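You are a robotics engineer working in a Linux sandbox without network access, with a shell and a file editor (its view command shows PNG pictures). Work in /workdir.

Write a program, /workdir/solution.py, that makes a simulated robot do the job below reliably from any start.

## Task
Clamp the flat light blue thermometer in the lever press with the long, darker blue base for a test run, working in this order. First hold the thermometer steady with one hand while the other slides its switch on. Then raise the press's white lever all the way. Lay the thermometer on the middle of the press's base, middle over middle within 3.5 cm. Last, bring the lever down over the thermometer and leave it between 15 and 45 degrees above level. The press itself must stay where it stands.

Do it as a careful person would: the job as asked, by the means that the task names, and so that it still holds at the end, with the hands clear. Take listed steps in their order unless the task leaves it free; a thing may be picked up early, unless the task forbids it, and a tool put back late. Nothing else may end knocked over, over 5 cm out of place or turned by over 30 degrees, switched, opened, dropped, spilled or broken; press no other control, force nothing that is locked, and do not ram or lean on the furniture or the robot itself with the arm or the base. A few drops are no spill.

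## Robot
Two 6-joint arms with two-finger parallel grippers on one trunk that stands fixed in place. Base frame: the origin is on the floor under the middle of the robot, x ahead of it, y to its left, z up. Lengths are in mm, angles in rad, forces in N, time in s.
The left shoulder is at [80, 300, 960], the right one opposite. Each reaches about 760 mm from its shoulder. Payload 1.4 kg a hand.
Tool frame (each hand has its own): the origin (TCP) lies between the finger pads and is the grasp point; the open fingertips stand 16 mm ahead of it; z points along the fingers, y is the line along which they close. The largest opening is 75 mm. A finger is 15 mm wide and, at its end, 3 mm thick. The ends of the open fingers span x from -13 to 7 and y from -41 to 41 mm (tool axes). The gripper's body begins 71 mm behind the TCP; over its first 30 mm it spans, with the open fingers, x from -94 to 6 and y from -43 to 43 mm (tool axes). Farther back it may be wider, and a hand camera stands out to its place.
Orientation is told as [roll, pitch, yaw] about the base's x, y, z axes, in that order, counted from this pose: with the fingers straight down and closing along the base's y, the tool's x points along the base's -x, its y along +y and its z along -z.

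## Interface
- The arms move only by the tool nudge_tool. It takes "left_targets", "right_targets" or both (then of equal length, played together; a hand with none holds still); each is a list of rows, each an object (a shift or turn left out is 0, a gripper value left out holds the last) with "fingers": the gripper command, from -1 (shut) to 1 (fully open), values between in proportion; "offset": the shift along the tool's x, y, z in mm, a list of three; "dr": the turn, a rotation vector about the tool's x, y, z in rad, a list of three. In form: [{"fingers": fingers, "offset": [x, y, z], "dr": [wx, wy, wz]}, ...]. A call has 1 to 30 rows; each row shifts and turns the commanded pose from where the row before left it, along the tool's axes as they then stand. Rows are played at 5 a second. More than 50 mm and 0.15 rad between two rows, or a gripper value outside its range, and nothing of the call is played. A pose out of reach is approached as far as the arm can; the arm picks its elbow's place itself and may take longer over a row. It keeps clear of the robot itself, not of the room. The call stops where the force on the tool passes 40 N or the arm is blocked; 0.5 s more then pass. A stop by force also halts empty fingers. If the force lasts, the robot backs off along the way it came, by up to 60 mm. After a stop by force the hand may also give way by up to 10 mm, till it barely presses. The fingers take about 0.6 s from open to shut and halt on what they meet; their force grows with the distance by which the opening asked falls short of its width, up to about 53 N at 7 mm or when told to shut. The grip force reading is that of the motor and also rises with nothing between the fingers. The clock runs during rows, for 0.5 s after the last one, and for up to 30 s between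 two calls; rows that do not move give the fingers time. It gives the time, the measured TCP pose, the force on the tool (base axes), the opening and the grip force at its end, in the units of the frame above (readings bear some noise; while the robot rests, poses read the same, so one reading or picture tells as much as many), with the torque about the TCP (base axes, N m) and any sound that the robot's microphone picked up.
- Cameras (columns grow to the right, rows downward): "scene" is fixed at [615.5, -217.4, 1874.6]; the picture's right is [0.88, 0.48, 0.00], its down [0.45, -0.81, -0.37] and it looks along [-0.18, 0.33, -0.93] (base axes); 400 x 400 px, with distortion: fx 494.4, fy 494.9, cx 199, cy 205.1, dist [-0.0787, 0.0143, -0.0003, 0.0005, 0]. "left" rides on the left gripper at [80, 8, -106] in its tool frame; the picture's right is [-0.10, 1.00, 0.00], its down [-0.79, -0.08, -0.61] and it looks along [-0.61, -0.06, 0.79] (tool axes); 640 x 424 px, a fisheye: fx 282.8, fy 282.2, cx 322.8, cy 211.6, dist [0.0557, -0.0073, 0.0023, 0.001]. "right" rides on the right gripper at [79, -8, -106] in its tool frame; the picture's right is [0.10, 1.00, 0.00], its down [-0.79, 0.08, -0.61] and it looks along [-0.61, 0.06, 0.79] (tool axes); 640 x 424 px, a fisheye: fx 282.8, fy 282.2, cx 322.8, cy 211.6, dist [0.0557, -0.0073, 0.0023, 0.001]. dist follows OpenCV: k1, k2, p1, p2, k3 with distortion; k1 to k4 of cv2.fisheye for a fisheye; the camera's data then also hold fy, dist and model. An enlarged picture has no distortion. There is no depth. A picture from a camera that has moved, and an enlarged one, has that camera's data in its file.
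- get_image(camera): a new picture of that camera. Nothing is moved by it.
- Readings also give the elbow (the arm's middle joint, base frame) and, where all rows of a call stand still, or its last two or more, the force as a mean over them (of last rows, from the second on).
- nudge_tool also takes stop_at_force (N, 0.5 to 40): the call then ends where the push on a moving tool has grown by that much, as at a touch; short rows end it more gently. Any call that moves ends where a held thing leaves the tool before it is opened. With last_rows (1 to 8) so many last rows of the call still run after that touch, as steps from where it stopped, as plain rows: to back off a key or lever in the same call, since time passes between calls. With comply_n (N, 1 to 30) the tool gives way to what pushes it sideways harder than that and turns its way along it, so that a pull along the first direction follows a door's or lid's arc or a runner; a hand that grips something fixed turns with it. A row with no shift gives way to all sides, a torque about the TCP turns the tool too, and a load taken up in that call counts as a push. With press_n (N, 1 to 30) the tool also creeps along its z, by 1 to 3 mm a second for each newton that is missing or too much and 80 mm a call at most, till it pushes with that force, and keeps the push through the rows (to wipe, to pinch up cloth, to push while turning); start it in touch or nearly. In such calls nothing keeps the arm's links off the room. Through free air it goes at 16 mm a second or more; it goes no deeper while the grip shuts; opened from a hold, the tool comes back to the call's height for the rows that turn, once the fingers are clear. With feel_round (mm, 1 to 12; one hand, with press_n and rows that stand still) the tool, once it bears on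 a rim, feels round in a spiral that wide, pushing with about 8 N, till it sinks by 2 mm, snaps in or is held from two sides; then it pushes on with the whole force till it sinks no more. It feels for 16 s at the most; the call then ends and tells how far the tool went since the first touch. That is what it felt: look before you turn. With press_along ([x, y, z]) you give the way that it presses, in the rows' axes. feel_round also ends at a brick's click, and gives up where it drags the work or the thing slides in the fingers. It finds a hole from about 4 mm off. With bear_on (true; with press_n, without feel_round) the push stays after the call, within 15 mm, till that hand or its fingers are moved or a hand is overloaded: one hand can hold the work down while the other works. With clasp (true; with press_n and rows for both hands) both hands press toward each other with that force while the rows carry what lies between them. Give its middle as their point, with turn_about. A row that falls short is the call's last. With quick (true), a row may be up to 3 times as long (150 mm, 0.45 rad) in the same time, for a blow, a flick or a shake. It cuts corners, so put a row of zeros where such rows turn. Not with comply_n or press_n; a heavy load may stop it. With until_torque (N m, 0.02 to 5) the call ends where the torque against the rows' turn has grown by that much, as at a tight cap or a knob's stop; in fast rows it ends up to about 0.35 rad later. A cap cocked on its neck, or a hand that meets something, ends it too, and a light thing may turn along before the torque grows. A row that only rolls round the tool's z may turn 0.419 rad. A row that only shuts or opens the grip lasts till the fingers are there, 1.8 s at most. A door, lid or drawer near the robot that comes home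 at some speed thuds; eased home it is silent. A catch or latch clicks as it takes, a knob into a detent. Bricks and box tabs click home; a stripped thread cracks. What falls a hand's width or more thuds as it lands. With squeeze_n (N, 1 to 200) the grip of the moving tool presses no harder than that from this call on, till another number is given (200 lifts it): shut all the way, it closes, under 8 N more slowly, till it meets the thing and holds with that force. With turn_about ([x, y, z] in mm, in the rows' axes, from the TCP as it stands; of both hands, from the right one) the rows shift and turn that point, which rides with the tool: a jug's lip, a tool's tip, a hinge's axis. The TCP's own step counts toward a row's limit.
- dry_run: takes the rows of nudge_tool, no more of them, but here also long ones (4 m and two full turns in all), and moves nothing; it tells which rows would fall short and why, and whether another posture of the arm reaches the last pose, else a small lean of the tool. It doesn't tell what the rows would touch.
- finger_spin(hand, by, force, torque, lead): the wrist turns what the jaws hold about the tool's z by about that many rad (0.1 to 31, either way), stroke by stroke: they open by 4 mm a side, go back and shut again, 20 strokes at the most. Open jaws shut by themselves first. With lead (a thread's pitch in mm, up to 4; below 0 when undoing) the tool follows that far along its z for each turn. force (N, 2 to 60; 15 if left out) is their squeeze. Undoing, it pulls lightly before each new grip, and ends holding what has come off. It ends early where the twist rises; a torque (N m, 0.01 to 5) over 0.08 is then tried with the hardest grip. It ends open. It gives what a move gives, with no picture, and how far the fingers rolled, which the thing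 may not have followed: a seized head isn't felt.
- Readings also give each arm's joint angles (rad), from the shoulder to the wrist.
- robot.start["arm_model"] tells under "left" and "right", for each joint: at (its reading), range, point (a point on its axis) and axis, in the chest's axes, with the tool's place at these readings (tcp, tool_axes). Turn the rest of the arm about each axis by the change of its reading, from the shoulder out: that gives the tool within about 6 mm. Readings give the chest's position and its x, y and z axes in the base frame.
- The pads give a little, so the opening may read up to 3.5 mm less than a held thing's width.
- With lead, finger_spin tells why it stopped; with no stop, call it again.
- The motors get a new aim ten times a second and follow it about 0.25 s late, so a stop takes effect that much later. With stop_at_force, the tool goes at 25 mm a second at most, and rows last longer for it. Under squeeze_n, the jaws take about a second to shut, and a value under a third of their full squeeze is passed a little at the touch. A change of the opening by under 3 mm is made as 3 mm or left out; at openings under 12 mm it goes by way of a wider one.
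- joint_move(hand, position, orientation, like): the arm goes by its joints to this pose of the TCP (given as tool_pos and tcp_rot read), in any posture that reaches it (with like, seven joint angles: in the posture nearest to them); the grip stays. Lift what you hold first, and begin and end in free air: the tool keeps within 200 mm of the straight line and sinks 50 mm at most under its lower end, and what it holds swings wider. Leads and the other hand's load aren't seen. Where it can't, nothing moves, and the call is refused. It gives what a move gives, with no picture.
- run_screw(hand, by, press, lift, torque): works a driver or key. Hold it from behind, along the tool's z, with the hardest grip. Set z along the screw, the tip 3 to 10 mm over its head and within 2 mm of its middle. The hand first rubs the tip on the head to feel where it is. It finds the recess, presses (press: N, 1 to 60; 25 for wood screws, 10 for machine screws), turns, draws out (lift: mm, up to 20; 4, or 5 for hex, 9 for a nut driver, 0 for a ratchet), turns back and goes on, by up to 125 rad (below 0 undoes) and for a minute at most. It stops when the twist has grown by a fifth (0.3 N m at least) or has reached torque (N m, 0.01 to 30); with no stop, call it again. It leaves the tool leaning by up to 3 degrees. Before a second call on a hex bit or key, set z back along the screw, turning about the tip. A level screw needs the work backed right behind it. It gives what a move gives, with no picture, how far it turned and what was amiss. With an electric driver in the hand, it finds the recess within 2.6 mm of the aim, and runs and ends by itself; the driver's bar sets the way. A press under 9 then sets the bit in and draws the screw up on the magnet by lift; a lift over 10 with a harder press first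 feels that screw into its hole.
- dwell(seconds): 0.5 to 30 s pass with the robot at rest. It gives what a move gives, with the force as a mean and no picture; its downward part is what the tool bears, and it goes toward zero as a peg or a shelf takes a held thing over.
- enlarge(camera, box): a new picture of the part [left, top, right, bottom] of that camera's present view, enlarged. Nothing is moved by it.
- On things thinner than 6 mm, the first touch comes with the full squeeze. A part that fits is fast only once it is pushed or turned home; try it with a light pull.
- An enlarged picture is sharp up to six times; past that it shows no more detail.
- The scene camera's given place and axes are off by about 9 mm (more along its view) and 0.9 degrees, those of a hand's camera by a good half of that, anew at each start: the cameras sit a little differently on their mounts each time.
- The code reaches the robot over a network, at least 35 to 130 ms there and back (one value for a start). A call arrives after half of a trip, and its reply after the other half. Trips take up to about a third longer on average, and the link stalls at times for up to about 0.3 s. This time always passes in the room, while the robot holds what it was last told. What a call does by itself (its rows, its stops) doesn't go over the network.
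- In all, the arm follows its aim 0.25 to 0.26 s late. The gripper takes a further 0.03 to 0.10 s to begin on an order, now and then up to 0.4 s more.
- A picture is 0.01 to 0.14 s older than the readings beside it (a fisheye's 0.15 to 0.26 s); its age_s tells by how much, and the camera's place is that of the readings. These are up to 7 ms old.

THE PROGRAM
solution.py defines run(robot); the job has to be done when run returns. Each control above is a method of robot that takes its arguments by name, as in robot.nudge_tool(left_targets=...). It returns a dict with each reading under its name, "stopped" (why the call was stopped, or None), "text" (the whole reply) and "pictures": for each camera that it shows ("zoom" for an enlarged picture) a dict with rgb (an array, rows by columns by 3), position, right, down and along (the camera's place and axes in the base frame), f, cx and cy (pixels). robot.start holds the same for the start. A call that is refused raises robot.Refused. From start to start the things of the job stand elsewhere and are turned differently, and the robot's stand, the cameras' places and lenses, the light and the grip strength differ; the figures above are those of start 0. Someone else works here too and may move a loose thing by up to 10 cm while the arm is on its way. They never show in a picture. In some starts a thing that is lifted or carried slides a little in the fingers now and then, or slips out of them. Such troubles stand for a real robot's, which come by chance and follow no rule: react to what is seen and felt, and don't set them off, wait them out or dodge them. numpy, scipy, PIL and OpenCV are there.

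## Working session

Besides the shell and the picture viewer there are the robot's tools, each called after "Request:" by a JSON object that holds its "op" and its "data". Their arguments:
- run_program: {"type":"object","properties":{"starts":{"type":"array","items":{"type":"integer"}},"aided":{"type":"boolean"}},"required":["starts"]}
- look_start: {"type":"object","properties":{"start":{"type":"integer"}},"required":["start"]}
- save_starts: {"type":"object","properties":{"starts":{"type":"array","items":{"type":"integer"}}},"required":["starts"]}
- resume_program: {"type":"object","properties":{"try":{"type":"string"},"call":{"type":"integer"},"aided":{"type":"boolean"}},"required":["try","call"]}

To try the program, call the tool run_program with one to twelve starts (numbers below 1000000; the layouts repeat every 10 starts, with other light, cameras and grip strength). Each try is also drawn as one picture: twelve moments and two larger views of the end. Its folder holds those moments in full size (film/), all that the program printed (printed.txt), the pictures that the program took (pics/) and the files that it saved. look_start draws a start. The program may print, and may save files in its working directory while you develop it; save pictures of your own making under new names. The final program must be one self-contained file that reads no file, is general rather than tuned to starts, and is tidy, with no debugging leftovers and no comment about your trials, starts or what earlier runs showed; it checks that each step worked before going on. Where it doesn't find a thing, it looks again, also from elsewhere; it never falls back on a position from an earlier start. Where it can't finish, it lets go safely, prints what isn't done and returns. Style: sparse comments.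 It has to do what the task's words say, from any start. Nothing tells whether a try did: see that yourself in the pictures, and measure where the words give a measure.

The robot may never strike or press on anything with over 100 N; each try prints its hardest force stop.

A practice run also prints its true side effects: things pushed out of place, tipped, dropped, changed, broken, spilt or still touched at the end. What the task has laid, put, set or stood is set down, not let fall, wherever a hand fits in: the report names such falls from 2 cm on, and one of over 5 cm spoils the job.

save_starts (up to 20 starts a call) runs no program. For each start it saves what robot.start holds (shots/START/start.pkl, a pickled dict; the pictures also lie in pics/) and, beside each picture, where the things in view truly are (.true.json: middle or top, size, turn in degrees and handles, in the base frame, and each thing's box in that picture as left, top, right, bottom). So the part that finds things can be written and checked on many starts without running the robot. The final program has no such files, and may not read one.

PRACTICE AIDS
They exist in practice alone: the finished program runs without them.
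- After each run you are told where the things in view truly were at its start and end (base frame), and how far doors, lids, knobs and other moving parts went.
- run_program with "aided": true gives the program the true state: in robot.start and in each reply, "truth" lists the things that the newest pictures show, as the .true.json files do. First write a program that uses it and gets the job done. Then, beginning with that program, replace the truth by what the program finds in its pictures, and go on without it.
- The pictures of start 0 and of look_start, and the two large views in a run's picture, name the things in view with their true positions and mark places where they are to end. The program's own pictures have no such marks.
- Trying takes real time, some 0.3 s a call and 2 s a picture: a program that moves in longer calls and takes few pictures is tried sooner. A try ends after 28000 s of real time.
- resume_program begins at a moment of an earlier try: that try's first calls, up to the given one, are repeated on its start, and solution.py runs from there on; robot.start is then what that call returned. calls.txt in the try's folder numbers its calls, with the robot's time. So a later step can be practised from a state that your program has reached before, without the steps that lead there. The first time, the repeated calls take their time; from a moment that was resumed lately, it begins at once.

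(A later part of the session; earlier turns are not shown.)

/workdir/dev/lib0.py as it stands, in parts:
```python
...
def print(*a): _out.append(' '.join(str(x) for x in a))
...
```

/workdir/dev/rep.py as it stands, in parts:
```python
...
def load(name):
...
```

```bash
cd /workdir && cat src/c_see.py; ls runs | tail -20; python dev/st.py 032
```

```text
# ---------------------------------------------------------------- seeing

class View:
    """A picture, with the arm's joint angles if it is a hand camera's."""

    def __init__(self, picture, side='scene', arm=None, q=None):
        self.side, self.q = side, q
        axes = np.column_stack([picture['right'], picture['down'], picture['along']])
        self.given = pose(Rotation.from_matrix(axes).as_matrix(), picture['position'])
        self.mount = None if arm is None else inv(arm.tool(q)) @ self.given
        self.focal = np.array([picture['f'], picture.get('fy') or picture['f']])
        self.centre = np.array([picture['cx'], picture['cy']])
        self.dist, self.fisheye = picture.get('dist'), picture.get('model') == 'fisheye'
        rgb = np.asarray(picture['rgb'], np.float32) + 10
        blue, light = np.log(rgb[..., 2] / rgb[..., 0]), np.log(rgb.mean(2))
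        self.maps = {'blue': blue, 'white': light - blue, 'dark': -0.5 * light,
                     'green': np.log(rgb[..., 1] / rgb[..., 0])}
        rows, cols = np.indices(blue.shape)
        self.clear = np.pad(np.full_like(blue, 1000)[2:-2, 2:-2], 2)  # how far the view is free of the robot
        if self.fisheye:
            self.clear[np.hypot(cols - self.centre[0], rows - self.centre[1]) > 320] = 0

    def pixels(self, points):
        k, xy, z = self.dist, points[..., :2], points[..., 2]
        if self.fisheye:
            r = np.maximum(norm(xy), 1e-9)
            t = np.minimum(np.arctan2(r, z), 1.5)
            scale = t * np.polyval([*k[3::-1], 1], t * t) / r
        else:
            scale = 1 / np.maximum(z, 1)
            if k is not None:
                scale = scale * np.polyval([k[1], k[0], 1], np.minimum(dot(xy, xy) * scale ** 2, 1))
        return xy * scale[..., None] * self.focal + self.centre

    def at(self, image, uv):
        lookup = uv.astype(np.float32).reshape(len(uv), -1, 2)
        return cv2.remap(image, lookup, None, cv2.INTER_LINEAR).reshape(uv.shape[:-1])

    def shows(self, uv, depth=990):
        return self.at(self.clear, uv) > depth

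    def hide(self, centres, radii):
        for c, r in zip(centres, radii):
            if c[2] > r / 2:
                u, v = self.pixels(c)
                size = self.focal[0] * np.arcsin(min(1, r / norm(c)))
                ball = cv2.circle(self.clear.copy(), (int(u), int(v)), int(1.1 * size + 2), min(norm(c), 500), -1)
                self.clear = np.minimum(self.clear, ball)

    def find_edges(self, M, edges, colours, shaded, reach):
        """For each model edge point the strongest edge across it, within reach pixels; any contrast will do if shaded."""
        uv, out, along = (self.pixels(carry(M, edges[:, 0] + 0.1 * d)) for d in (0, edges[:, 1], edges[:, 2]))
        n = unit((along - uv)[:, ::-1] * [1, -1])
        n *= np.sign(dot(out - uv, n))[:, None]
        steps = np.arange(-reach - 3, reach + 3.01, 0.5)
        lines = uv[:, None] + steps[:, None] * n[:, None]
        profiles = {c: cv2.GaussianBlur(self.at(self.maps[c], lines), (0, 1), 1.6) for c in ('blue', 'white', 'dark')}
        drops = {c: (p[:, :-4] - p[:, 4:])[:, 4:-4] for c, p in profiles.items()}
        drop, steps = sum((colours == c)[:, None] * d for c, d in drops.items()), steps[6:-6]
        drop = np.where(shaded[:, None], 2.5 * np.hypot(drops['blue'], drops['dark']), drop)
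        j = (drop * np.exp(-0.5 * (steps / (1.2 * reach)) ** 2))[:, 1:-1].argmax(1) + 1
        a, b, c = (drop[np.arange(len(j)), j + d] for d in (-1, 0, 1))
        found = uv + (steps[j] + 0.5 * np.clip(0.5 * (a - c) / np.minimum(a - 2 * b + c, -1e-6), -1, 1))[:, None] * n
        depth = np.where(shaded, np.minimum(norm(carry(M, edges[:, 0])) + 25, 990), 990)
        shown = self.shows(uv, depth)
        return found, n, shown & self.shows(found, depth) & (b > 0.09) & (b >= a) & (b >= c), shown


# What is estimated: the errors of the arms and cameras, the counter's height and the two things.
JOINTS = {'left': np.r_[0:6], 'right': np.r_[12:18]}
MOUNT = {'left': np.r_[6:12], 'right': np.r_[18:24], 'scene': np.r_[24:30]}
TOP, LEVER = 30, 34
THING = {'press': np.r_[31:35], 'thermometer': np.r_[35:41]}
ARM_DOUBT = np.r_[rad([0.6, 1.2, 1.5, 3, 2, 2]), [0.007] * 3, 4.5, 3, 5.5]
ARM_DRIFT = rad([0.1, 0.2, 0.25, 0.4, 0.3, 0.3])
MAP = np.meshgrid(np.arange(200, 850, 5), np.arange(-550, 550, 5), indexing='ij')
FOOTPRINT = vec(*grid([-46, -23, 0, 23, 46], [-13, 13]), 11)  # the thermometer as balls of radius 11
MARKS = np.array([[(bx, y, 22), (ox, y, 22)] for bx, ox in ((-17, -35), (-17, 5), (25, 5), (-48, -35))
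                  for y in (-9, 0, 9)] + [[(25, 0, 22), (42, 0, 22)]], float)


class World:
    """Kalman filter fed by fitting the things' outlines to pictures."""

    def __init__(self, arms, top):
        self.arms, self.switch, self.postures = arms, 0, {}
        self.x = np.zeros(41)
        self.x[TOP] = top
        self.P = np.diag(np.r_[ARM_DOUBT, ARM_DOUBT, [0.011] * 3, 7, 7, 12, 40, np.ones(10)] ** 2)

    @property
    def top(self):
        return self.x[TOP]

    def joint(self, kind):
        return np.clip(self.x[LEVER], 0, LEVER_UP) if kind == 'press' else self.switch

    def thing(self, kind, x=None):
        x = self.x if x is None else x
        v = np.moveaxis(x[..., THING[kind]], -1, 0)
        T = shift(v[0], v[1], x[..., TOP]) @ turn(z=v[2])
        return T if kind == 'press' else T @ shift(z=v[3]) @ turn(v[4], v[5])

    def camera(self, view, x=None):
        x = self.x if x is None else x
        e = x[..., MOUNT[view.side]]
        mount = view.given if view.side == 'scene' else view.mount
        T = pose(rot(e[..., :3]) @ mount[:3, :3], place(mount) + e[..., 3:])
        return T if view.side == 'scene' else self.arms[view.side].tool(view.q + x[..., JOINTS[view.side]]) @ T

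    def doubt(self, index, spread, value=None):
        """Forget what was known of these numbers."""
        self.P[index, :] = self.P[:, index] = 0
        self.P[index, index] = np.square(spread)
        if value is not None:
            self.x[index] = value

    def put(self, T, loose=False):
        """Expect the thermometer near T, lying flat unless loose."""
        tilt = rotvec(turn(z=-heading(T)) @ T)[:2]
        value = [*place(T)[:2], heading(T), *((place(T)[2] - self.top, *tilt) if loose else (0, 0, 0))]
        self.doubt(THING['thermometer'], [40, 40, 0.3, *((8, 0.12, 0.12) if loose else (0.2, 0.003, 0.003))], value)

    def relative(self, view, kind, x):
        if kind == 'fingers':
            return inv(self.camera(view, x)) @ self.arms[view.side].tool(view.q + x[..., JOINTS[view.side]])
        return inv(self.camera(view, x)) @ self.thing(kind, x)

    def edges(self, kind, x, eye):
        """A thing's outline, allowing for the other thing before or behind it."""
        joint = {'press': x[LEVER], 'thermometer': self.switch}
        edges, colours, moving = outline(kind, joint.pop(kind), eye)
        other, = joint
        points = carry(inv(self.thing(other, x)) @ self.thing(kind, x), np.vstack([eye, edges[:, 0] + edges[:, 1]]))
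        entry = np.array([ray_entry(box, points[0], points[1:]) for box in parts(other, joint[other])])
        if kind == 'thermometer':
            colours = np.where((colours == 'blue') & np.isfinite(entry[0]), 'white', colours)
        shown = (entry[1:5].min(0) if kind == 'thermometer' else entry[0]) > 1
        return edges[shown], colours[shown], moving[shown]

    def fit(self, view, kind, guess, reach_mm, gap=75):
        """Share of the outline that fits, number of fitting points, and the updated state."""
        index = MOUNT[view.side]
        if kind != 'fingers':
            index = np.r_[index, JOINTS.get(view.side, []), TOP, THING[kind]].astype(int)
        prior = self.P[np.ix_(index, index)]
        prior_inv, probe = inv(prior), np.minimum(np.sqrt(np.diag(prior)), 0.1) / 100
        x, lead = self.x.copy(), guess
        pixel = view.focal[0] / max(norm(place(self.relative(view, kind, guess))), 140)
        noise = max(0.7, 0.45 * pixel)
        for reach in np.maximum(np.array([1, 0.6, 0.4, 0.25, 0.15]) * reach_mm * pixel, 3):
            M = self.relative(view, kind, lead)
            if kind == 'fingers':
                edges = finger_outline(gap)
                colours, moving = np.full(len(edges), 'dark'), np.zeros(len(edges), bool)
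            else:
                edges, colours, moving = self.edges(kind, lead, place(inv(M)))
            if len(edges) < 25:
                return 0, 0, None
            shaded = (colours == 'dark' if kind == 'thermometer' else moving) & view.fisheye
            found, n, ok, shown = view.find_edges(M, edges, colours, shaded, reach)
            if ok.sum() < 25:
                return 0, 0, None
            on_lever = carry(inv(lever_frame(lead[LEVER])), edges[ok, 0])

            def misfit(x):
                points = np.where(moving[ok, None], carry(lever_frame(x[..., LEVER]), on_lever), edges[ok, 0])
                return dot(view.pixels(carry(self.relative(view, kind, x), points)) - found[ok], n[ok])

            soft = max(noise, reach / 5)
            x, r = lead.copy(), misfit(lead)
            for _ in range(4):
                nearby = np.tile(x, (len(index), 1))
                nearby[np.arange(len(index)), index] += probe
                slope = (misfit(nearby) - r) / probe[:, None]
                weighted = slope / (soft ** 2 + r ** 2) / 2
                info = weighted @ slope.T + prior_inv
                x[index] -= np.linalg.solve(info, weighted @ r + prior_inv @ (x - self.x)[index])
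                r = misfit(x)
            lead = x
        change = (x - self.x)[index]
        if change @ prior_inv @ change > 30:
            return 0, 0, None
        ok[ok] = np.abs(r) < 1.6 * noise
        # Glare may wash out the thermometer's marks; a lever edge of any contrast is easily matched.
        weight = np.where(shaded, 1.15 if kind == 'press' else np.where(ok, 1, 0.4), 1)
        gain = self.P[:, index] @ prior_inv
        state = self.x + gain @ change, self.P - gain @ (prior - inv(info)) @ gain.T
        return ok.sum() / weight[shown].sum(), ok.sum(), state

    def search(self, view, kind, start, radius, turns):
        """States with the thing where its colours match best around its place in the state start."""
        T, camera, step = self.thing(kind, start), self.camera(view, start), 3
        n, pad = int(radius / step), 42
        xs = np.arange(-n - pad, n + pad + 1) * step
        layers, peaks = {}, []

        def window(colour, p):
            z = round(p[2] / 6) * 6
            if z not in layers:
                layers[z] = view.pixels(carry(inv(camera), place(T) + vec(xs[:, None], xs, z)))
            if (colour, z) not in layers:
                layers[colour, z] = np.where(view.shows(layers[z]), view.at(view.maps[colour], layers[z]), np.nan)
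            i, j = np.rint(p[:2] / step).astype(int) + pad
            return layers[colour, z][i:i + 2 * n + 1, j:j + 2 * n + 1]

        for a in turns:
            R = turn(z=a) @ pose(T[:3, :3])
            eye = (place(camera) - place(T)) @ R[:3, :3]
            edges, colours, _ = outline(kind, self.joint(kind), eye, 10)
            edges, colours = edges[colours != 'dark'], list(colours[colours != 'dark'])
            pairs = edges[:, :1] + np.array([[-4], [4]]) * edges[:, 1:2]
            if kind == 'thermometer':
                pairs, colours = np.concatenate([pairs, MARKS]), colours + ['blue'] * len(MARKS)
            score = 0
            for k, ((p, q), colour) in enumerate(zip(carry(R, pairs), colours)):
                contrast = np.clip(window(colour, p) - window(colour, q), -0.3, 0.3)
                if kind == 'thermometer' and k < len(edges):  # bluer than the counter, less so than the press
                    contrast = np.maximum(contrast, -0.6 * contrast)
                score = score + np.where(np.isnan(contrast), 0, contrast - 0.1)
            i, j = np.unravel_index(score.argmax(), score.shape)
            peaks.append((score[i, j], (i - n) * step, (j - n) * step, a))
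        guesses = []
        for _, *move in sorted(peaks, reverse=True):
            x = start.copy()
            x[THING[kind][:3]] += move
            if len(guesses) < 3 and all(norm((x - g)[THING[kind][:3]] * [1, 1, 80]) > 15 for g in guesses):
                guesses.append(x)
        return guesses

    def adopt(self, view, kind, guesses, needed, reach=8, gap=75):
        """Take over the best fit from these guesses and tell its share, or 0 if it is too poor."""
        share, good, state = max((self.fit(view, kind, g, reach, gap) for g in guesses), key=lambda f: f[0] * f[1])
        if share < needed or good < min(40, 66 * needed):
            return 0
        self.x, self.P = state[0], (state[1] + state[1].T) / 2
        return share

    def loosen(self, kind, guess=None):
        """Allow for a thing having been moved since it was last seen, maybe to a guessed place."""
        if guess is not None:
            self.x[THING[kind]] = guess
        T = self.thing(kind)
        if kind == 'press':
            self.doubt(THING[kind][:3], [40, 40, 0.3])
        else:
            near = distance(parts('press', self.joint('press')), self.thing('press'), carry(T, FOOTPRINT)).min() < 14
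            self.put(T, near or T[2, 3] > self.top + 4)

    def see(self, view, kind, radius, swing, needed):
        """Update from a picture; the thing may be radius mm and swing rad off."""
        if view.side != 'scene':
            way = norm(view.q - self.postures.get(view.side, view.q))
            self.P[JOINTS[view.side], JOINTS[view.side]] += (0.6 + 2 * way) * ARM_DRIFT ** 2
            self.postures[view.side] = view.q
        self.P[THING[kind][:3], THING[kind][:3]] += np.square([0.4, 0.4, 0.003])
        unmoved = self.x.copy(), self.P.copy()
        if radius > 20:
            self.loosen(kind)
        turns = np.linspace(-swing, swing, int(swing / rad(2)) | 1)
        guesses = [self.x] + self.search(view, kind, self.x, radius, turns)
        if kind == 'press' and view.fisheye:
            starts = np.tile(self.x, (14, 1))
            starts[:2, JOINTS[view.side][1]] += rad([-1, 1])
            starts[2:, THING[kind][:2]] += [(r * np.cos(a), r * np.sin(a)) for r in (8, 15) for a in r + np.arange(6) * np.pi / 3]
            guesses += [*starts] + [self.search(view, kind, start, radius, turns)[0] for start in starts[:2]]
        if kind == 'thermometer' and swing > np.pi / 2:
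            guesses += [g + np.pi * (np.arange(len(g)) == THING[kind][2]) for g in guesses[1:]]
        share = self.adopt(view, kind, guesses, needed)
        if radius > 20:
            # A thing that has stayed in its place tells the errors of this camera and its arm.
            moved, (self.x, self.P) = (self.x, self.P), unmoved
            if share and not self.adopt(view, kind, moved[:1], 0.9 * share):
                self.x, self.P = moved
        return share > 0

    def see_lever(self, view):
        """The lever is near where it was left, unless the picture clearly says otherwise."""
        before = self.x, self.P.copy()
        guesses = np.tile(self.x, (20, 1))
        guesses[:, LEVER] = np.r_[self.x[LEVER] + rad([-5, -2.5, 0, 2.5, 5]), np.linspace(0, LEVER_UP, 15)]
        self.doubt(LEVER, rad(4))
        share = self.adopt(view, 'press', guesses[:5], 0.57)
        near, (self.x, self.P) = (self.x, self.P), before
        self.doubt(LEVER, 1)
        if share < 0.9 and self.adopt(view, 'press', guesses[5:], max(0.8 if view.fisheye else 0.66, share + 0.08)):
            return True
        self.x, self.P = near
        return share > 0

    def see_fingers(self, view, gap):
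        guesses = [self.x.copy() for _ in range(7)]
        for g, move in zip(guesses[1:], np.vstack([np.eye(3), -np.eye(3)])):
            g[MOUNT[view.side][3:]] += 7 * move
        return self.adopt(view, 'fingers', guesses, 0.55, 10, gap)

    def sample(self, view, colour, points):
        uv = view.pixels(carry(inv(self.camera(view)), points))
        return np.where(view.shows(uv), view.at(view.maps[colour], uv), np.nan)

    def display_contrast(self, view):
        patch = vec(*grid(np.arange(0, 10.5), np.arange(-12, 12.5)), 22.3)
        dark = self.sample(view, 'dark', carry(self.thing('thermometer'), patch))
        return 2 * np.subtract(*np.percentile(dark, [92, 30]))

    def bare_counter(self, view):
        """Which cells of the map look like the counter around the two things."""
        points = vec(*MAP, self.top)
        look = np.dstack([self.sample(view, colour, points) for colour in ('blue', 'green', 'dark')])
        look = cv2.medianBlur(np.nan_to_num(look, nan=9), 5)
        press, body = (distance(parts(kind, 0), self.thing(kind), points) for kind in THING)
        usual = np.median(look[np.abs(np.minimum(press, body) - 35) < 15], 0)
        return (np.abs(look - usual) < [0.08, 0.06, 0.17]).all(-1) | (body < 22)
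030_start252
030_start253
030_start254
030_start255
030_start256
030_start257
030_start258
030_start259
030_start262
031_start264
031_start265
031_start266
031_start267
031_start268
031_start269
032_start230
032_start234
032_start235
032_start262
032_start265
032/230 0>20r l25 h20 a5.1 s8 W20- sl25 at -70,-6 eff 13/15/29 to 20 tilt 0 d 0,0,0  
032/230 21>40r l21 h16 a4.8 s27 W20- sl25 at -68,-0 eff 15/15/29 to 40 tilt 0 d -1,-0,1  
032/230 40>80l l17 h20 a3.1 s13 W26+ sl0 at -77,10 eff 11/12/11 to 80 tilt 0 d 0,0,0  
032/230 80>32l l14 h14 a2.4 s13 W32- sl22 at -49,14 eff 10/12/14 to 33 tilt 0 d -1,-1,-1  
032/234 0>10r l21 h18 a3.5 s14 W24+ sl25 at -25,-11 eff 0/21/29 to 9 tilt 0 d -2,-1,2  
032/234 10>30r l24 h20 a3.2 s0 W20- sl40 at -58,-1 eff 0/29/29 to 11 tilt 0 d 0,1,1  er did not give 
032/234 11>31r l25 h22 a4.9 s2 W23- sl25 at -56,-6 eff 27/29/29 to 30 tilt 0 d -4,0,0  
032/234 32>61l l24 h22 a4.8 s11 W28+ sl0 at -77,-4 eff 16/20/29 to 61 tilt 0 d 1,-3,-1  
032/234 60>80l l22 h20 a2.6 s24 W28+ sl0 at -77,-6 eff 14/15/15 to 80 tilt 0 d 0,0,0  
032/234 80>61l l19 h22 a1.6 s29 W28+ sl33 at -58,12 eff 15/18/26 to 61 tilt 0 d 0,0,0  
032/234 59>32r l22 h24 a2.4 s16 W18- sl33 at -59,-8 eff 16/17/27 to 33 tilt 0 d 0,0,0  
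032/235 0>40r l16 h14 a2.2 s2 W21- sl25 at -20,15 eff 9/10/21 to 40 tilt 1 d -0,2,0  
032/235 42>80r l22 h12 a2.3 s16 W17+ sl0 at -73,20 eff 8/9/9 to 80 tilt 0 d 2,1,0  
032/235 80>61r l25 h18 a1.4 s27 W21+ sl33 at -56,20 eff 8/10/27 to 62 tilt 0 d 0,-0,0  
032/235 61>32r l17 h22 a1.1 s21 W18- sl33 at -73,22 eff 8/9/18 to 32 tilt 0 d -0,-1,0  
032/262 0>30r l19 h16 a3.1 s2 W16- sl25 at -52,6 eff 21/21/28 to 7 tilt 1 d -13,-2,-2  e grip gave way 
032/262 8>39r l19 h16 a4.9 s10 W20- sl25 at -36,15 eff 20/22/22 to 31 tilt 0 d -11,-2,-3  e grip gave way 
032/262 31>51r l21 h16 a4.7 s7 W17+ sl25 at -68,6 eff 0/23/28 to 33 tilt 0 d -4,-5,-2  e grip gave way 
032/262 34>43r l19 h16 a5.3 s6 W16+ sl0 at -75,-3 eff 22/22/26 to 43 tilt 0 d 2,-1,-1  
032/262 43>61r l27 h14 a3.3 s17 W18+ sl0 at -77,15 eff 20/21/29 to 60 tilt 0 d 2,-3,-1  
032/262 59>80r l28 h14 a2.3 s24 W18+ sl0 at -64,16 eff 23/24/24 to 82 tilt 0 d 12,-1,5  
032/262 79>41r l25 h18 a1.1 s1 W19+ sl33 FAILED the right hand did not get to the press 
032/262 79>60r l25 h18 a1.5 s5 W18+ sl33 at -60,18 eff 17/18/27 to 60 tilt 0 d 0,-0,0  
032/262 60>41r l25 h30 a1.2 s22 W17+ sl33 at -58,19 eff 16/17/25 to 42 tilt 0 d 0,-0,0  
032/262 41>32r l23 h30 a1.6 s25 W17- sl33 at -74,18 eff 16/16/23 to 32 tilt 0 d 1,-1,0  
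032/265 0>20r l16 h16 a2.3 s2 W21- sl25 at -20,16 eff 20/22/22 to 19 tilt 1 d -6,-0,-1  
032/265 23>42r l15 h16 a3.0 s15 W21- sl25 at -35,7 eff 22/23/23 to 42 tilt 2 d -8,3,1  
032/265 45>63r l26 h14 a2.0 s37 W17+ sl0 at -76,6 eff 20/21/29 to 62 tilt 0 d 7,0,3  
032/265 60>80r l28 h14 a2.1 s54 W18+ sl0 at -75,19 eff 20/20/20 to 82 tilt 0 d 5,-3,1  
032/265 80>61r l25 h18 a1.5 s6 W21+ sl33 at -56,21 eff 13/13/27 to 61 tilt 0 d -1,0,0  
032/265 59>32r l19 h24 a2.6 s25 W18- sl33 at -72,19 eff 13/14/19 to 32 tilt 0 d 0,-0,0  
```

```bash
cd /workdir && cat dev/r23.py; python dev/st.py 031 | grep 265; grep -n "  n[0-9]" runs/031_start265/out.txt | cut -c1-260
```

```text
import sys,pickle,numpy as np
np.set_printoptions(precision=1,suppress=True,linewidth=220)
L=pickle.load(open(f'/workdir/runs/{sys.argv[1]}/log.pkl','rb')); a,b=map(int,sys.argv[2].split('-')); i=-1
for k,kw,rep in L:
    if k=='see':
        if a<=i<=b and kw[0]=='step': s=kw[1]; print('      eff %.1f ang %.1f astray %.1f %.1f drift'%(s[0],s[2],s[3],s[4]),np.array(s[5:8]))
        continue
    i+=1
    if a<=i<=b and 'left_tool_pos' in rep:
        T={t['name']:t for t in rep.get('truth') or []}; p=T.get('pill crusher',{})
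        n=len(kw.get('left_targets') or kw.get('right_targets') or [])
        print(i,k[:5],n,'L',np.array(rep['left_tool_pos']).round(),np.array(rep['left_ft_force']).round(),'R',np.array(rep['right_tool_pos']).round(),np.array(rep['right_ft_force']).round(),p.get('centre'),p.get('yaw'),p.get('tilt'),T.get('pill crusher lever',{}).get('now'))
031/265 0>10l l12 h12 a3.1 s19 W16- sl25 at -24,10 eff 0/16/16 to -1 tilt 0 d -0,-1,0  er did not give 
031/265 1>20l l10 h10 a4.3 s15 W16- sl25 at -23,19 eff 0/13/13 to -0 tilt 0 d 0,-0,0  er did not give 
031/265 1>20r l15 h16 a3.0 s2 W20- sl25 at -20,13 eff 14/16/18 to 20 tilt 1 d -1,1,0  
031/265 22>41r l15 h14 a4.6 s20 W20- sl25 at -20,15 eff 15/16/19 to 41 tilt 1 d 0,-0,0  
031/265 42>80r l22 h12 a2.7 s5 W16+ sl0 at -79,10 eff 14/17/24 to 62 tilt 0 d 36,-19,5 !! ed at the lever 
031/265 61>80r l28 h10 a2.3 s37 W14+ sl0 at -55,16 eff 10/12/12 to 82 tilt 0 d 44,-2,5  
031/265 66>80r l28 h8 a2.9 s40 W12+ sl0 at -81,20 eff 9/9/29 to 79 tilt 0 d 48,-18,6  e grip gave way 
031/265 67>80r l28 h4 a1.6 s126 W12- sl40 at -69,8 eff 0/10/29 to 68 tilt 0 d 12,3,0 !! e grip gave way 
031/265 67>80r l28 h4 a2.4 s84 W12- sl25 at -22,20 eff 10/11/29 to 74 tilt 0 d 31,-3,6  e grip gave way 
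031/265 74>80r l28 h4 a2.3 s95 W10- sl25 at -55,14 eff 0/11/29 to 68 tilt 0 d 15,1,2  e grip gave way 
031/265 67>80r l28 h4 a1.5 s86 W12- sl40 at -52,20 eff 0/9/29 to 67 tilt 0 d 11,0,1  e grip gave way 
031/265 67>80r l29 h4 a2.9 s90 W10- sl40 at -54,20 eff 0/11/29 to 67 tilt 0 d 14,-0,0  e grip gave way 
61:  n14 0:2 0:3 -0:5 -0:6 -0:8 -1:11 -1:12 -1:14 -1:16 most 16 astray [-3.9 -1.1] drift [ 0.4  0.5 -0.9] rot [ 0.7  3.5 -0.6] ft [20. 17.] tilt 0 dL 2
78:  n5 -0:10 -0:10 -0:11 -0:12 -0:13 most 13 astray [-2.7  1.6] drift [ 0.2 -1.3  0.4] rot [ 0.8  3.2 -0.3] ft [17. 16.] tilt 0 dL 1
95:  n13 -1:10 -1:11 0:12 1:14 2:16 4:16 11:15 15:14 20:14 most 18 astray [ 4.6 -7.7] drift [1.8 1.6 0.8] rot [-0.9  2.1  1.2] ft [24. 21.] tilt 1 dL 2
112:  n11 21:8 21:10 21:11 21:12 22:15 24:16 28:16 33:15 41:13 most 19 astray [ 7.3 -7. ] drift [0.9 0.8 0.7] rot [-1.   2.3  1.7] ft [30. 21.] tilt 1 dL 1
130:  n11 42:7 42:9 42:11 41:12 42:15 44:17 50:16 54:14 62:13 most 24 astray [ 7.9 -1.2] drift [-7.  -3.6 -1.9] rot [0.6 2.1 1.3] ft [19. 18.] tilt 0 dL -4
147:  n10 61:7 61:8 61:10 63:12 66:11 70:10 73:10 76:10 82:9 most 12 astray [13.4  2.7] drift [-2.7 -2.9 -0.8] rot [-0.7 -2.9 -1.8] ft [15. 18.] tilt 0 dL -15
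166:  n6 66:5 67:7 67:9 68:9 71:9 79:9 most 29 astray [ 11.6 -13.1] drift [-19.4   3.8 -15.1] rot [-3.1 -7.7 -0.4] ft [12. 14.] tilt 0 dL -13
184:  n5 67:3 68:4 68:6 68:8 68:10 most 29 astray [ 3.3 -0.9] drift [ 9.3  3.1 -0.4] rot [-0.4  0.9  0.5] ft [16. 14.] tilt 0 dL -1
203:  n6 67:3 68:5 68:7 68:9 70:11 74:10 most 29 astray [ 8.6 -2.8] drift [ 9.6  3.2 -0.5] rot [-1.1 -2.9  1.9] ft [12. 14.] tilt 0 dL -7
220:  n4 67:5 67:7 67:9 68:11 most 29 astray [4.7 2.8] drift [10.5 -0.6  0.5] rot [0.5 1.1 1.1] ft [ 9. 10.] tilt 0 dL -1
237:  n3 67:5 67:7 67:9 most 29 astray [ 2.5 -0.7] drift [ 8.1  0.9 -0.2] rot [-0.3  0.9  0.6] ft [ 9. 13.] tilt 0 dL -1
254:  n5 67:5 67:5 67:7 67:9 67:11 most 29 astray [3.8 0.4] drift [10.7  0.5  0.3] rot [-0.4  0.7  0.7] ft [10. 12.] tilt 0 dL -1
```

```bash
cd /workdir && cat > dev/r25.py <<'EOF'
import sys, pickle, numpy as np
np.set_printoptions(precision=1, suppress=True, linewidth=200)
L = pickle.load(open(f'/workdir/runs/{sys.argv[1]}/log.pkl','rb'))
want = [int(v) for v in sys.argv[2].split(',')]
n = -1; k = -1; instroke = False; tr = {}
for kind, kw, rep in L:
    if kind != 'see':
        n += 1
        for t in rep.get('truth') or []: tr[t['name']] = t
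        last = rep
    if kind == 'see' and kw[0] == 'step':
        if not instroke or n - lastn > 3: k += 1; p0 = np.array(tr['pill crusher']['centre'], float); y0 = np.radians(tr['pill crusher']['yaw'])
        instroke = True; lastn = n
        if k in want:
            s = kw[1]; p = np.array(tr['pill crusher']['centre'], float) - p0
            d = [p[0]*np.cos(y0)+p[1]*np.sin(y0), -p[0]*np.sin(y0)+p[1]*np.cos(y0)]
            print(k, n, 'eff %.1f most %.1f ang %.1f' % tuple(s[:3]), 'astray', np.array(s[3:5]), 'drift', np.array(s[5:8]), 'true L', tr['pill crusher lever']['now'], 'press', np.array(d), 'tilt', tr['pill crusher']['tilt'])
EOF
python dev/r25.py 031_start265 2,3 | head -70
```

```text
2 163 eff 9.5 most 21.8 ang -0.7 astray [ 0.3 -3.5] drift [1.8 1.6 0.4] true L 0.1 press [ 0. -0.] tilt 0
2 164 eff 11.0 most 22.2 ang -0.7 astray [ 0.1 -0.8] drift [0.7 0.9 0.1] true L 0.2 press [ 0. -0.] tilt 0
2 165 eff 12.5 most 22.2 ang 0.3 astray [ 1.6 -2.1] drift [0.6 1.  0.1] true L 1.1 press [ 0. -0.] tilt 0
2 166 eff 12.4 most 21.5 ang 0.1 astray [ 1.7 -2.9] drift [0.5 0.9 0.1] true L 1.2 press [ 0. -0.] tilt 0
2 167 eff 13.9 most 22.0 ang 0.8 astray [ 1.9 -2.3] drift [0.4 0.9 0.1] true L 1.7 press [ 0. -0.] tilt 0
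2 168 eff 14.1 most 21.5 ang 1.0 astray [ 1.5 -2.1] drift [0.4 0.9 0.1] true L 2.2 press [ 0. -0.] tilt 0
2 169 eff 15.6 most 21.8 ang 1.7 astray [ 2.2 -1.9] drift [-0.1  0.6  0.4] true L 3.1 press [ 0. -0.] tilt 0
2 170 eff 15.8 most 21.5 ang 3.7 astray [ 2.4 -2.6] drift [0.2 0.6 0.4] true L 4.9 press [ 0. -0.] tilt 0
2 171 eff 15.3 most 20.2 ang 7.5 astray [ 1.9 -3.4] drift [0.1 0.7 0.4] true L 8.8 press [ 0. -0.] tilt 0
2 172 eff 14.6 most 19.2 ang 11.3 astray [ 3.1 -5.6] drift [0.2 0.7 0.5] true L 13.1 press [ 0. -0.] tilt 0
2 173 eff 14.4 most 18.5 ang 15.1 astray [ 4.4 -6.9] drift [0.1 1.  0.7] true L 16.8 press [0.3 1. ] tilt 1
2 174 eff 14.2 most 17.8 ang 18.6 astray [ 4.4 -7.7] drift [-0.1  1.4  0.7] true L 20.7 press [0.3 1. ] tilt 1
2 175 eff 14.2 most 18.0 ang 20.1 astray [ 4.6 -7.3] drift [-0.1  1.5  0.8] true L 22.1 press [0.3 1. ] tilt 1
3 205 eff 8.2 most 20.0 ang 21.2 astray [ 3.  -2.6] drift [0.5 0.2 0.2] true L 21.7 press [ 0. -0.] tilt 0
3 206 eff 9.5 most 20.5 ang 21.0 astray [ 1.7 -0.5] drift [0.5 0.3 0.2] true L 21.7 press [ 0. -0.] tilt 0
3 207 eff 10.9 most 20.5 ang 21.2 astray [ 1.5 -0.9] drift [0.9 0.4 0.5] true L 21.9 press [ 0. -0.] tilt 0
3 208 eff 12.3 most 20.5 ang 21.1 astray [ 3.  -1.2] drift [0.5 0.4 0.4] true L 22.1 press [ 0. -0.] tilt 0
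3 209 eff 13.6 most 20.5 ang 21.2 astray [ 2.6 -0.2] drift [0.5 0.4 0.4] true L 22.4 press [ 0. -0.] tilt 0
3 210 eff 15.0 most 20.5 ang 21.7 astray [ 2.9 -0.6] drift [0.5 0.4 0.4] true L 22.8 press [ 0. -0.] tilt 0
3 211 eff 16.4 most 20.2 ang 23.9 astray [ 2.7 -0.4] drift [0.3 0.3 0.4] true L 24.9 press [ 0. -0.] tilt 0
3 212 eff 15.7 most 19.2 ang 28.2 astray [ 4.9 -3.5] drift [0.  0.4 0.6] true L 29.4 press [ 0. -0.] tilt 1
3 213 eff 14.8 most 19.2 ang 32.8 astray [ 5.8 -6.1] drift [-0.1  0.6  0.7] true L 33.9 press [ 0. -0.] tilt 1
3 214 eff 14.1 most 19.5 ang 37.3 astray [ 6.7 -7. ] drift [-0.1  0.8  0.7] true L 38.4 press [ 0. -0.] tilt 1
3 215 eff 13.4 most 20.0 ang 41.1 astray [ 7.3 -6.5] drift [0.  0.4 0.7] true L 42.1 press [ 0. -0.] tilt 1
```

```bash
cd /workdir && python dev/r25.py 031_start265 4,5 | head -30; python dev/r25.py 032_start265 2,3 | head -40; python dev/r25.py 032_start262 5 | head -40
```

```text
4 244 eff 7.4 most 24.0 ang 41.8 astray [ 1.3 -0.3] drift [ 0.3  0.1 -0.1] true L 41.8 press [ 0. -0.] tilt 0
4 245 eff 9.0 most 24.0 ang 41.7 astray [ 1.8 -0.1] drift [ 0.4  0.2 -0.3] true L 41.8 press [ 1.  -0.3] tilt 0
4 246 eff 10.6 most 24.0 ang 41.6 astray [ 2.1 -0.5] drift [ 0.4  0.5 -1. ] true L 41.8 press [ 1.  -0.3] tilt 0
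4 247 eff 12.2 most 24.0 ang 41.4 astray [ 2.4 -0.1] drift [ 0.7  0.2 -0.6] true L 41.9 press [ 1.  -0.3] tilt 0
4 248 eff 13.8 most 24.0 ang 41.3 astray [3.1 0.1] drift [ 0.9  0.  -0.3] true L 42.0 press [ 1.  -0.3] tilt 0
4 249 eff 15.4 most 24.0 ang 41.6 astray [ 3.8 -0.1] drift [ 0.8 -0.1 -0.7] true L 42.2 press [ 1.  -0.3] tilt 0
4 250 eff 17.0 most 24.0 ang 44.5 astray [ 6.5 -1.2] drift [-4.5 -2.3 -1.9] true L 44.0 press [ 4.1 -4.2] tilt 0
4 251 eff 15.6 most 24.2 ang 49.6 astray [ 5.5 -0.4] drift [-4.5 -2.5 -1.7] true L 48.7 press [ 4.1 -4.2] tilt 0
4 252 eff 14.2 most 25.8 ang 53.9 astray [5.3 0.1] drift [-4.6 -2.5 -1.8] true L 52.8 press [ 4.1 -4.2] tilt 0
4 253 eff 13.5 most 27.2 ang 57.4 astray [4.8 0.7] drift [-4.5 -2.6 -1.7] true L 55.9 press [ 5.  -4.5] tilt 0
4 254 eff 13.5 most 28.8 ang 62.1 astray [7.9 1. ] drift [-7.  -3.6 -0.8] true L 58.5 press [11.8 -6.3] tilt 0
5 287 eff 7.5 most 28.8 ang 61.2 astray [ 2.3 -1.2] drift [-0.3  0.4 -0.4] true L 60.2 press [ 0. -0.] tilt 0
5 288 eff 7.9 most 28.8 ang 61.2 astray [ 2.7 -1.1] drift [ 0.3  0.4 -0.4] true L 60.2 press [ 0. -0.] tilt 0
5 289 eff 9.9 most 28.8 ang 61.4 astray [ 3.8 -1.1] drift [ 0.3  0.2 -0.3] true L 60.3 press [ 0.9 -0.3] tilt 0
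5 290 eff 11.9 most 28.8 ang 62.9 astray [ 6.  -0.8] drift [-1.1 -1.3 -0.2] true L 60.3 press [ 5.6 -2.1] tilt 0
5 291 eff 11.4 most 28.8 ang 66.1 astray [10.  -0.7] drift [-1.6 -2.7 -0.5] true L 60.6 press [14.8 -3.3] tilt 0
5 292 eff 10.4 most 28.8 ang 69.6 astray [12.6  0.3] drift [-1.9 -2.8 -0.4] true L 61.1 press [23.3 -3.2] tilt 0
5 293 eff 10.4 most 28.8 ang 73.2 astray [13.4  1.5] drift [-2.1 -2.9 -0.4] true L 62.0 press [30.9 -2.7] tilt 0
5 294 eff 10.3 most 28.8 ang 76.5 astray [11.5  2.2] drift [-1.9 -2.9 -0.4] true L 64.7 press [32.2 -2.1] tilt 0
5 295 eff 10.5 most 11.8 ang 80.5 astray [12.1  1.3] drift [-2.6 -2.4 -0.6] true L 66.0 press [40.1 -3.9] tilt 0
5 296 eff 9.5 most 12.0 ang 81.6 astray [12.   2.7] drift [-2.7 -2.6 -0.8] true L 66.2 press [42.6 -2.7] tilt 0
2 129 eff 15.0 most 28.8 ang 45.1 astray [ 4.2 -0.3] drift [-0.9  0.8 -1.1] true L 45.1 press [ 0. -0.] tilt 0
2 130 eff 16.9 most 28.8 ang 45.1 astray [4.5 0.3] drift [-0.9  0.3 -0.6] true L 45.1 press [ 0. -0.] tilt 0
2 131 eff 18.8 most 28.8 ang 45.6 astray [4.6 0. ] drift [-0.9  0.4 -0.6] true L 45.6 press [ 0. -0.] tilt 0
2 132 eff 20.7 most 28.8 ang 46.5 astray [ 5.1 -0. ] drift [-0.8  0.2 -0.6] true L 46.6 press [ 0. -0.] tilt 0
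2 133 eff 20.9 most 28.8 ang 48.6 astray [ 5.7 -0.3] drift [-1.   0.8 -2.1] true L 48.7 press [ 1.  -0.2] tilt 0
2 134 eff 20.4 most 28.8 ang 51.6 astray [ 5.4 -0.2] drift [-1.5  0.6 -2.3] true L 51.4 press [1.2 0.7] tilt 0
2 135 eff 20.2 most 28.8 ang 55.7 astray [6.1 0.3] drift [-1.5  0.2 -2.1] true L 55.2 press [2.2 0.5] tilt 0
2 136 eff 19.6 most 28.8 ang 59.9 astray [4.7 1.3] drift [-1.5 -0.7 -0.9] true L 58.8 press [3.2 0.2] tilt 0
2 137 eff 19.0 most 28.8 ang 61.7 astray [5.4 1.2] drift [-2.7 -0.7 -2.6] true L 59.9 press [5.3 0.7] tilt 0
3 171 eff 13.0 most 28.8 ang 60.1 astray [2.2 0.3] drift [-1.6 -0.3 -0.5] true L 59.7 press [ 0. -0.] tilt 0
3 172 eff 15.0 most 28.8 ang 60.0 astray [2.6 0.2] drift [-1.5 -0.2 -0.6] true L 59.8 press [ 0. -0.] tilt 0
3 173 eff 17.0 most 28.8 ang 60.2 astray [ 2.9 -0.1] drift [-1.7  0.4 -1.5] true L 60.0 press [ 0. -0.] tilt 0
3 174 eff 19.0 most 28.8 ang 60.6 astray [ 3.5 -0.4] drift [-1.5  0.5 -1.8] true L 60.6 press [ 0. -0.] tilt 0
3 175 eff 21.0 most 28.8 ang 62.6 astray [3.8 0.5] drift [-2.3 -0.6 -1.7] true L 62.3 press [ 0.7 -1.2] tilt 0
3 176 eff 20.1 most 28.8 ang 65.2 astray [3.4 0.8] drift [-2.4 -0.8 -1.8] true L 65.0 press [ 0.7 -1.2] tilt 0
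3 177 eff 20.2 most 28.8 ang 69.1 astray [3.7 1.1] drift [-2.4 -1.1 -1.6] true L 68.4 press [ 1.6 -1.5] tilt 0
3 178 eff 19.5 most 28.8 ang 72.5 astray [3.  1.5] drift [-2.6 -1.3 -1.7] true L 71.8 press [ 2.6 -1.8] tilt 0
3 179 eff 19.7 most 28.8 ang 76.8 astray [1.9 2.3] drift [-2.9 -1.7 -1.7] true L 75.7 press [ 3.5 -2.1] tilt 0
3 180 eff 18.8 most 21.0 ang 80.2 astray [1.  2.6] drift [-3.1 -1.7 -1.7] true L 78.9 press [ 3.5 -2.1] tilt 0
3 181 eff 18.2 most 20.2 ang 81.6 astray [1.2 2.1] drift [-2.8 -1.6 -1.6] true L 80.0 press [ 4.5 -2.4] tilt 0
5 232 eff 14.5 most 28.8 ang 59.5 astray [ 0.4 -2.2] drift [ 1.1 -0.4 -0.9] true L 58.6 press [ 0. -0.] tilt 0
5 233 eff 14.8 most 28.8 ang 59.7 astray [ 0.8 -0.7] drift [ 3.4 -0.6 -0.8] true L 58.6 press [2. 1.] tilt 0
5 234 eff 16.8 most 28.8 ang 59.6 astray [ 0.9 -0.7] drift [ 3.6 -0.4 -1. ] true L 58.7 press [2. 1.] tilt 0
5 235 eff 18.8 most 28.8 ang 59.7 astray [ 0.8 -0.8] drift [ 3.8 -0.6 -1.1] true L 58.7 press [2. 1.] tilt 0
5 236 eff 20.8 most 28.8 ang 59.9 astray [ 1.3 -0.7] drift [ 3.4 -1.5 -1.1] true L 58.8 press [2.8 0.4] tilt 0
5 237 eff 22.8 most 28.8 ang 60.5 astray [ 1.2 -0.6] drift [ 3.7 -1.9 -1.1] true L 59.2 press [2.8 0.4] tilt 0
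5 238 eff 23.2 most 28.8 ang 61.4 astray [ 1.1 -0.2] drift [ 3.7 -2.  -1.1] true L 60.1 press [2.8 0.4] tilt 0
5 239 eff 23.6 most 28.8 ang 63.6 astray [2.2 0.6] drift [ 3.5 -2.7 -1.1] true L 61.4 press [ 5. -0.] tilt 0
5 240 eff 23.1 most 28.8 ang 66.7 astray [1.4 0.8] drift [ 3.6 -2.9 -1.1] true L 64.6 press [ 5. -0.] tilt 0
5 241 eff 22.8 most 28.8 ang 70.8 astray [1.  1.6] drift [ 3.6 -3.  -1.1] true L 68.5 press [ 5. -0.] tilt 0
5 242 eff 22.2 most 28.8 ang 74.2 astray [0.5 2.6] drift [ 3.7 -3.5 -1. ] true L 71.7 press [6.4 0.2] tilt 0
5 243 eff 22.3 most 23.5 ang 77.5 astray [-0.   4.1] drift [ 3.9 -3.9 -0.9] true L 74.6 press [7.8 0.4] tilt 0
5 244 eff 22.6 most 23.8 ang 79.3 astray [0.4 4.3] drift [ 3.8 -4.  -0.9] true L 76.3 press [7.8 0.4] tilt 0
5 245 eff 22.7 most 24.0 ang 80.4 astray [0.1 4.7] drift [ 3.9 -4.1 -1. ] true L 77.4 press [ 8.6 -0.2] tilt 0
5 246 eff 22.7 most 24.0 ang 81.2 astray [-0.2  5.2] drift [ 4.  -4.2 -0.9] true L 78.0 press [ 8.6 -0.2] tilt 0
5 247 eff 22.8 most 24.0 ang 82.1 astray [0.1 5.7] drift [ 4.1 -4.3 -0.9] true L 78.9 press [9.2 0.6] tilt 0
```

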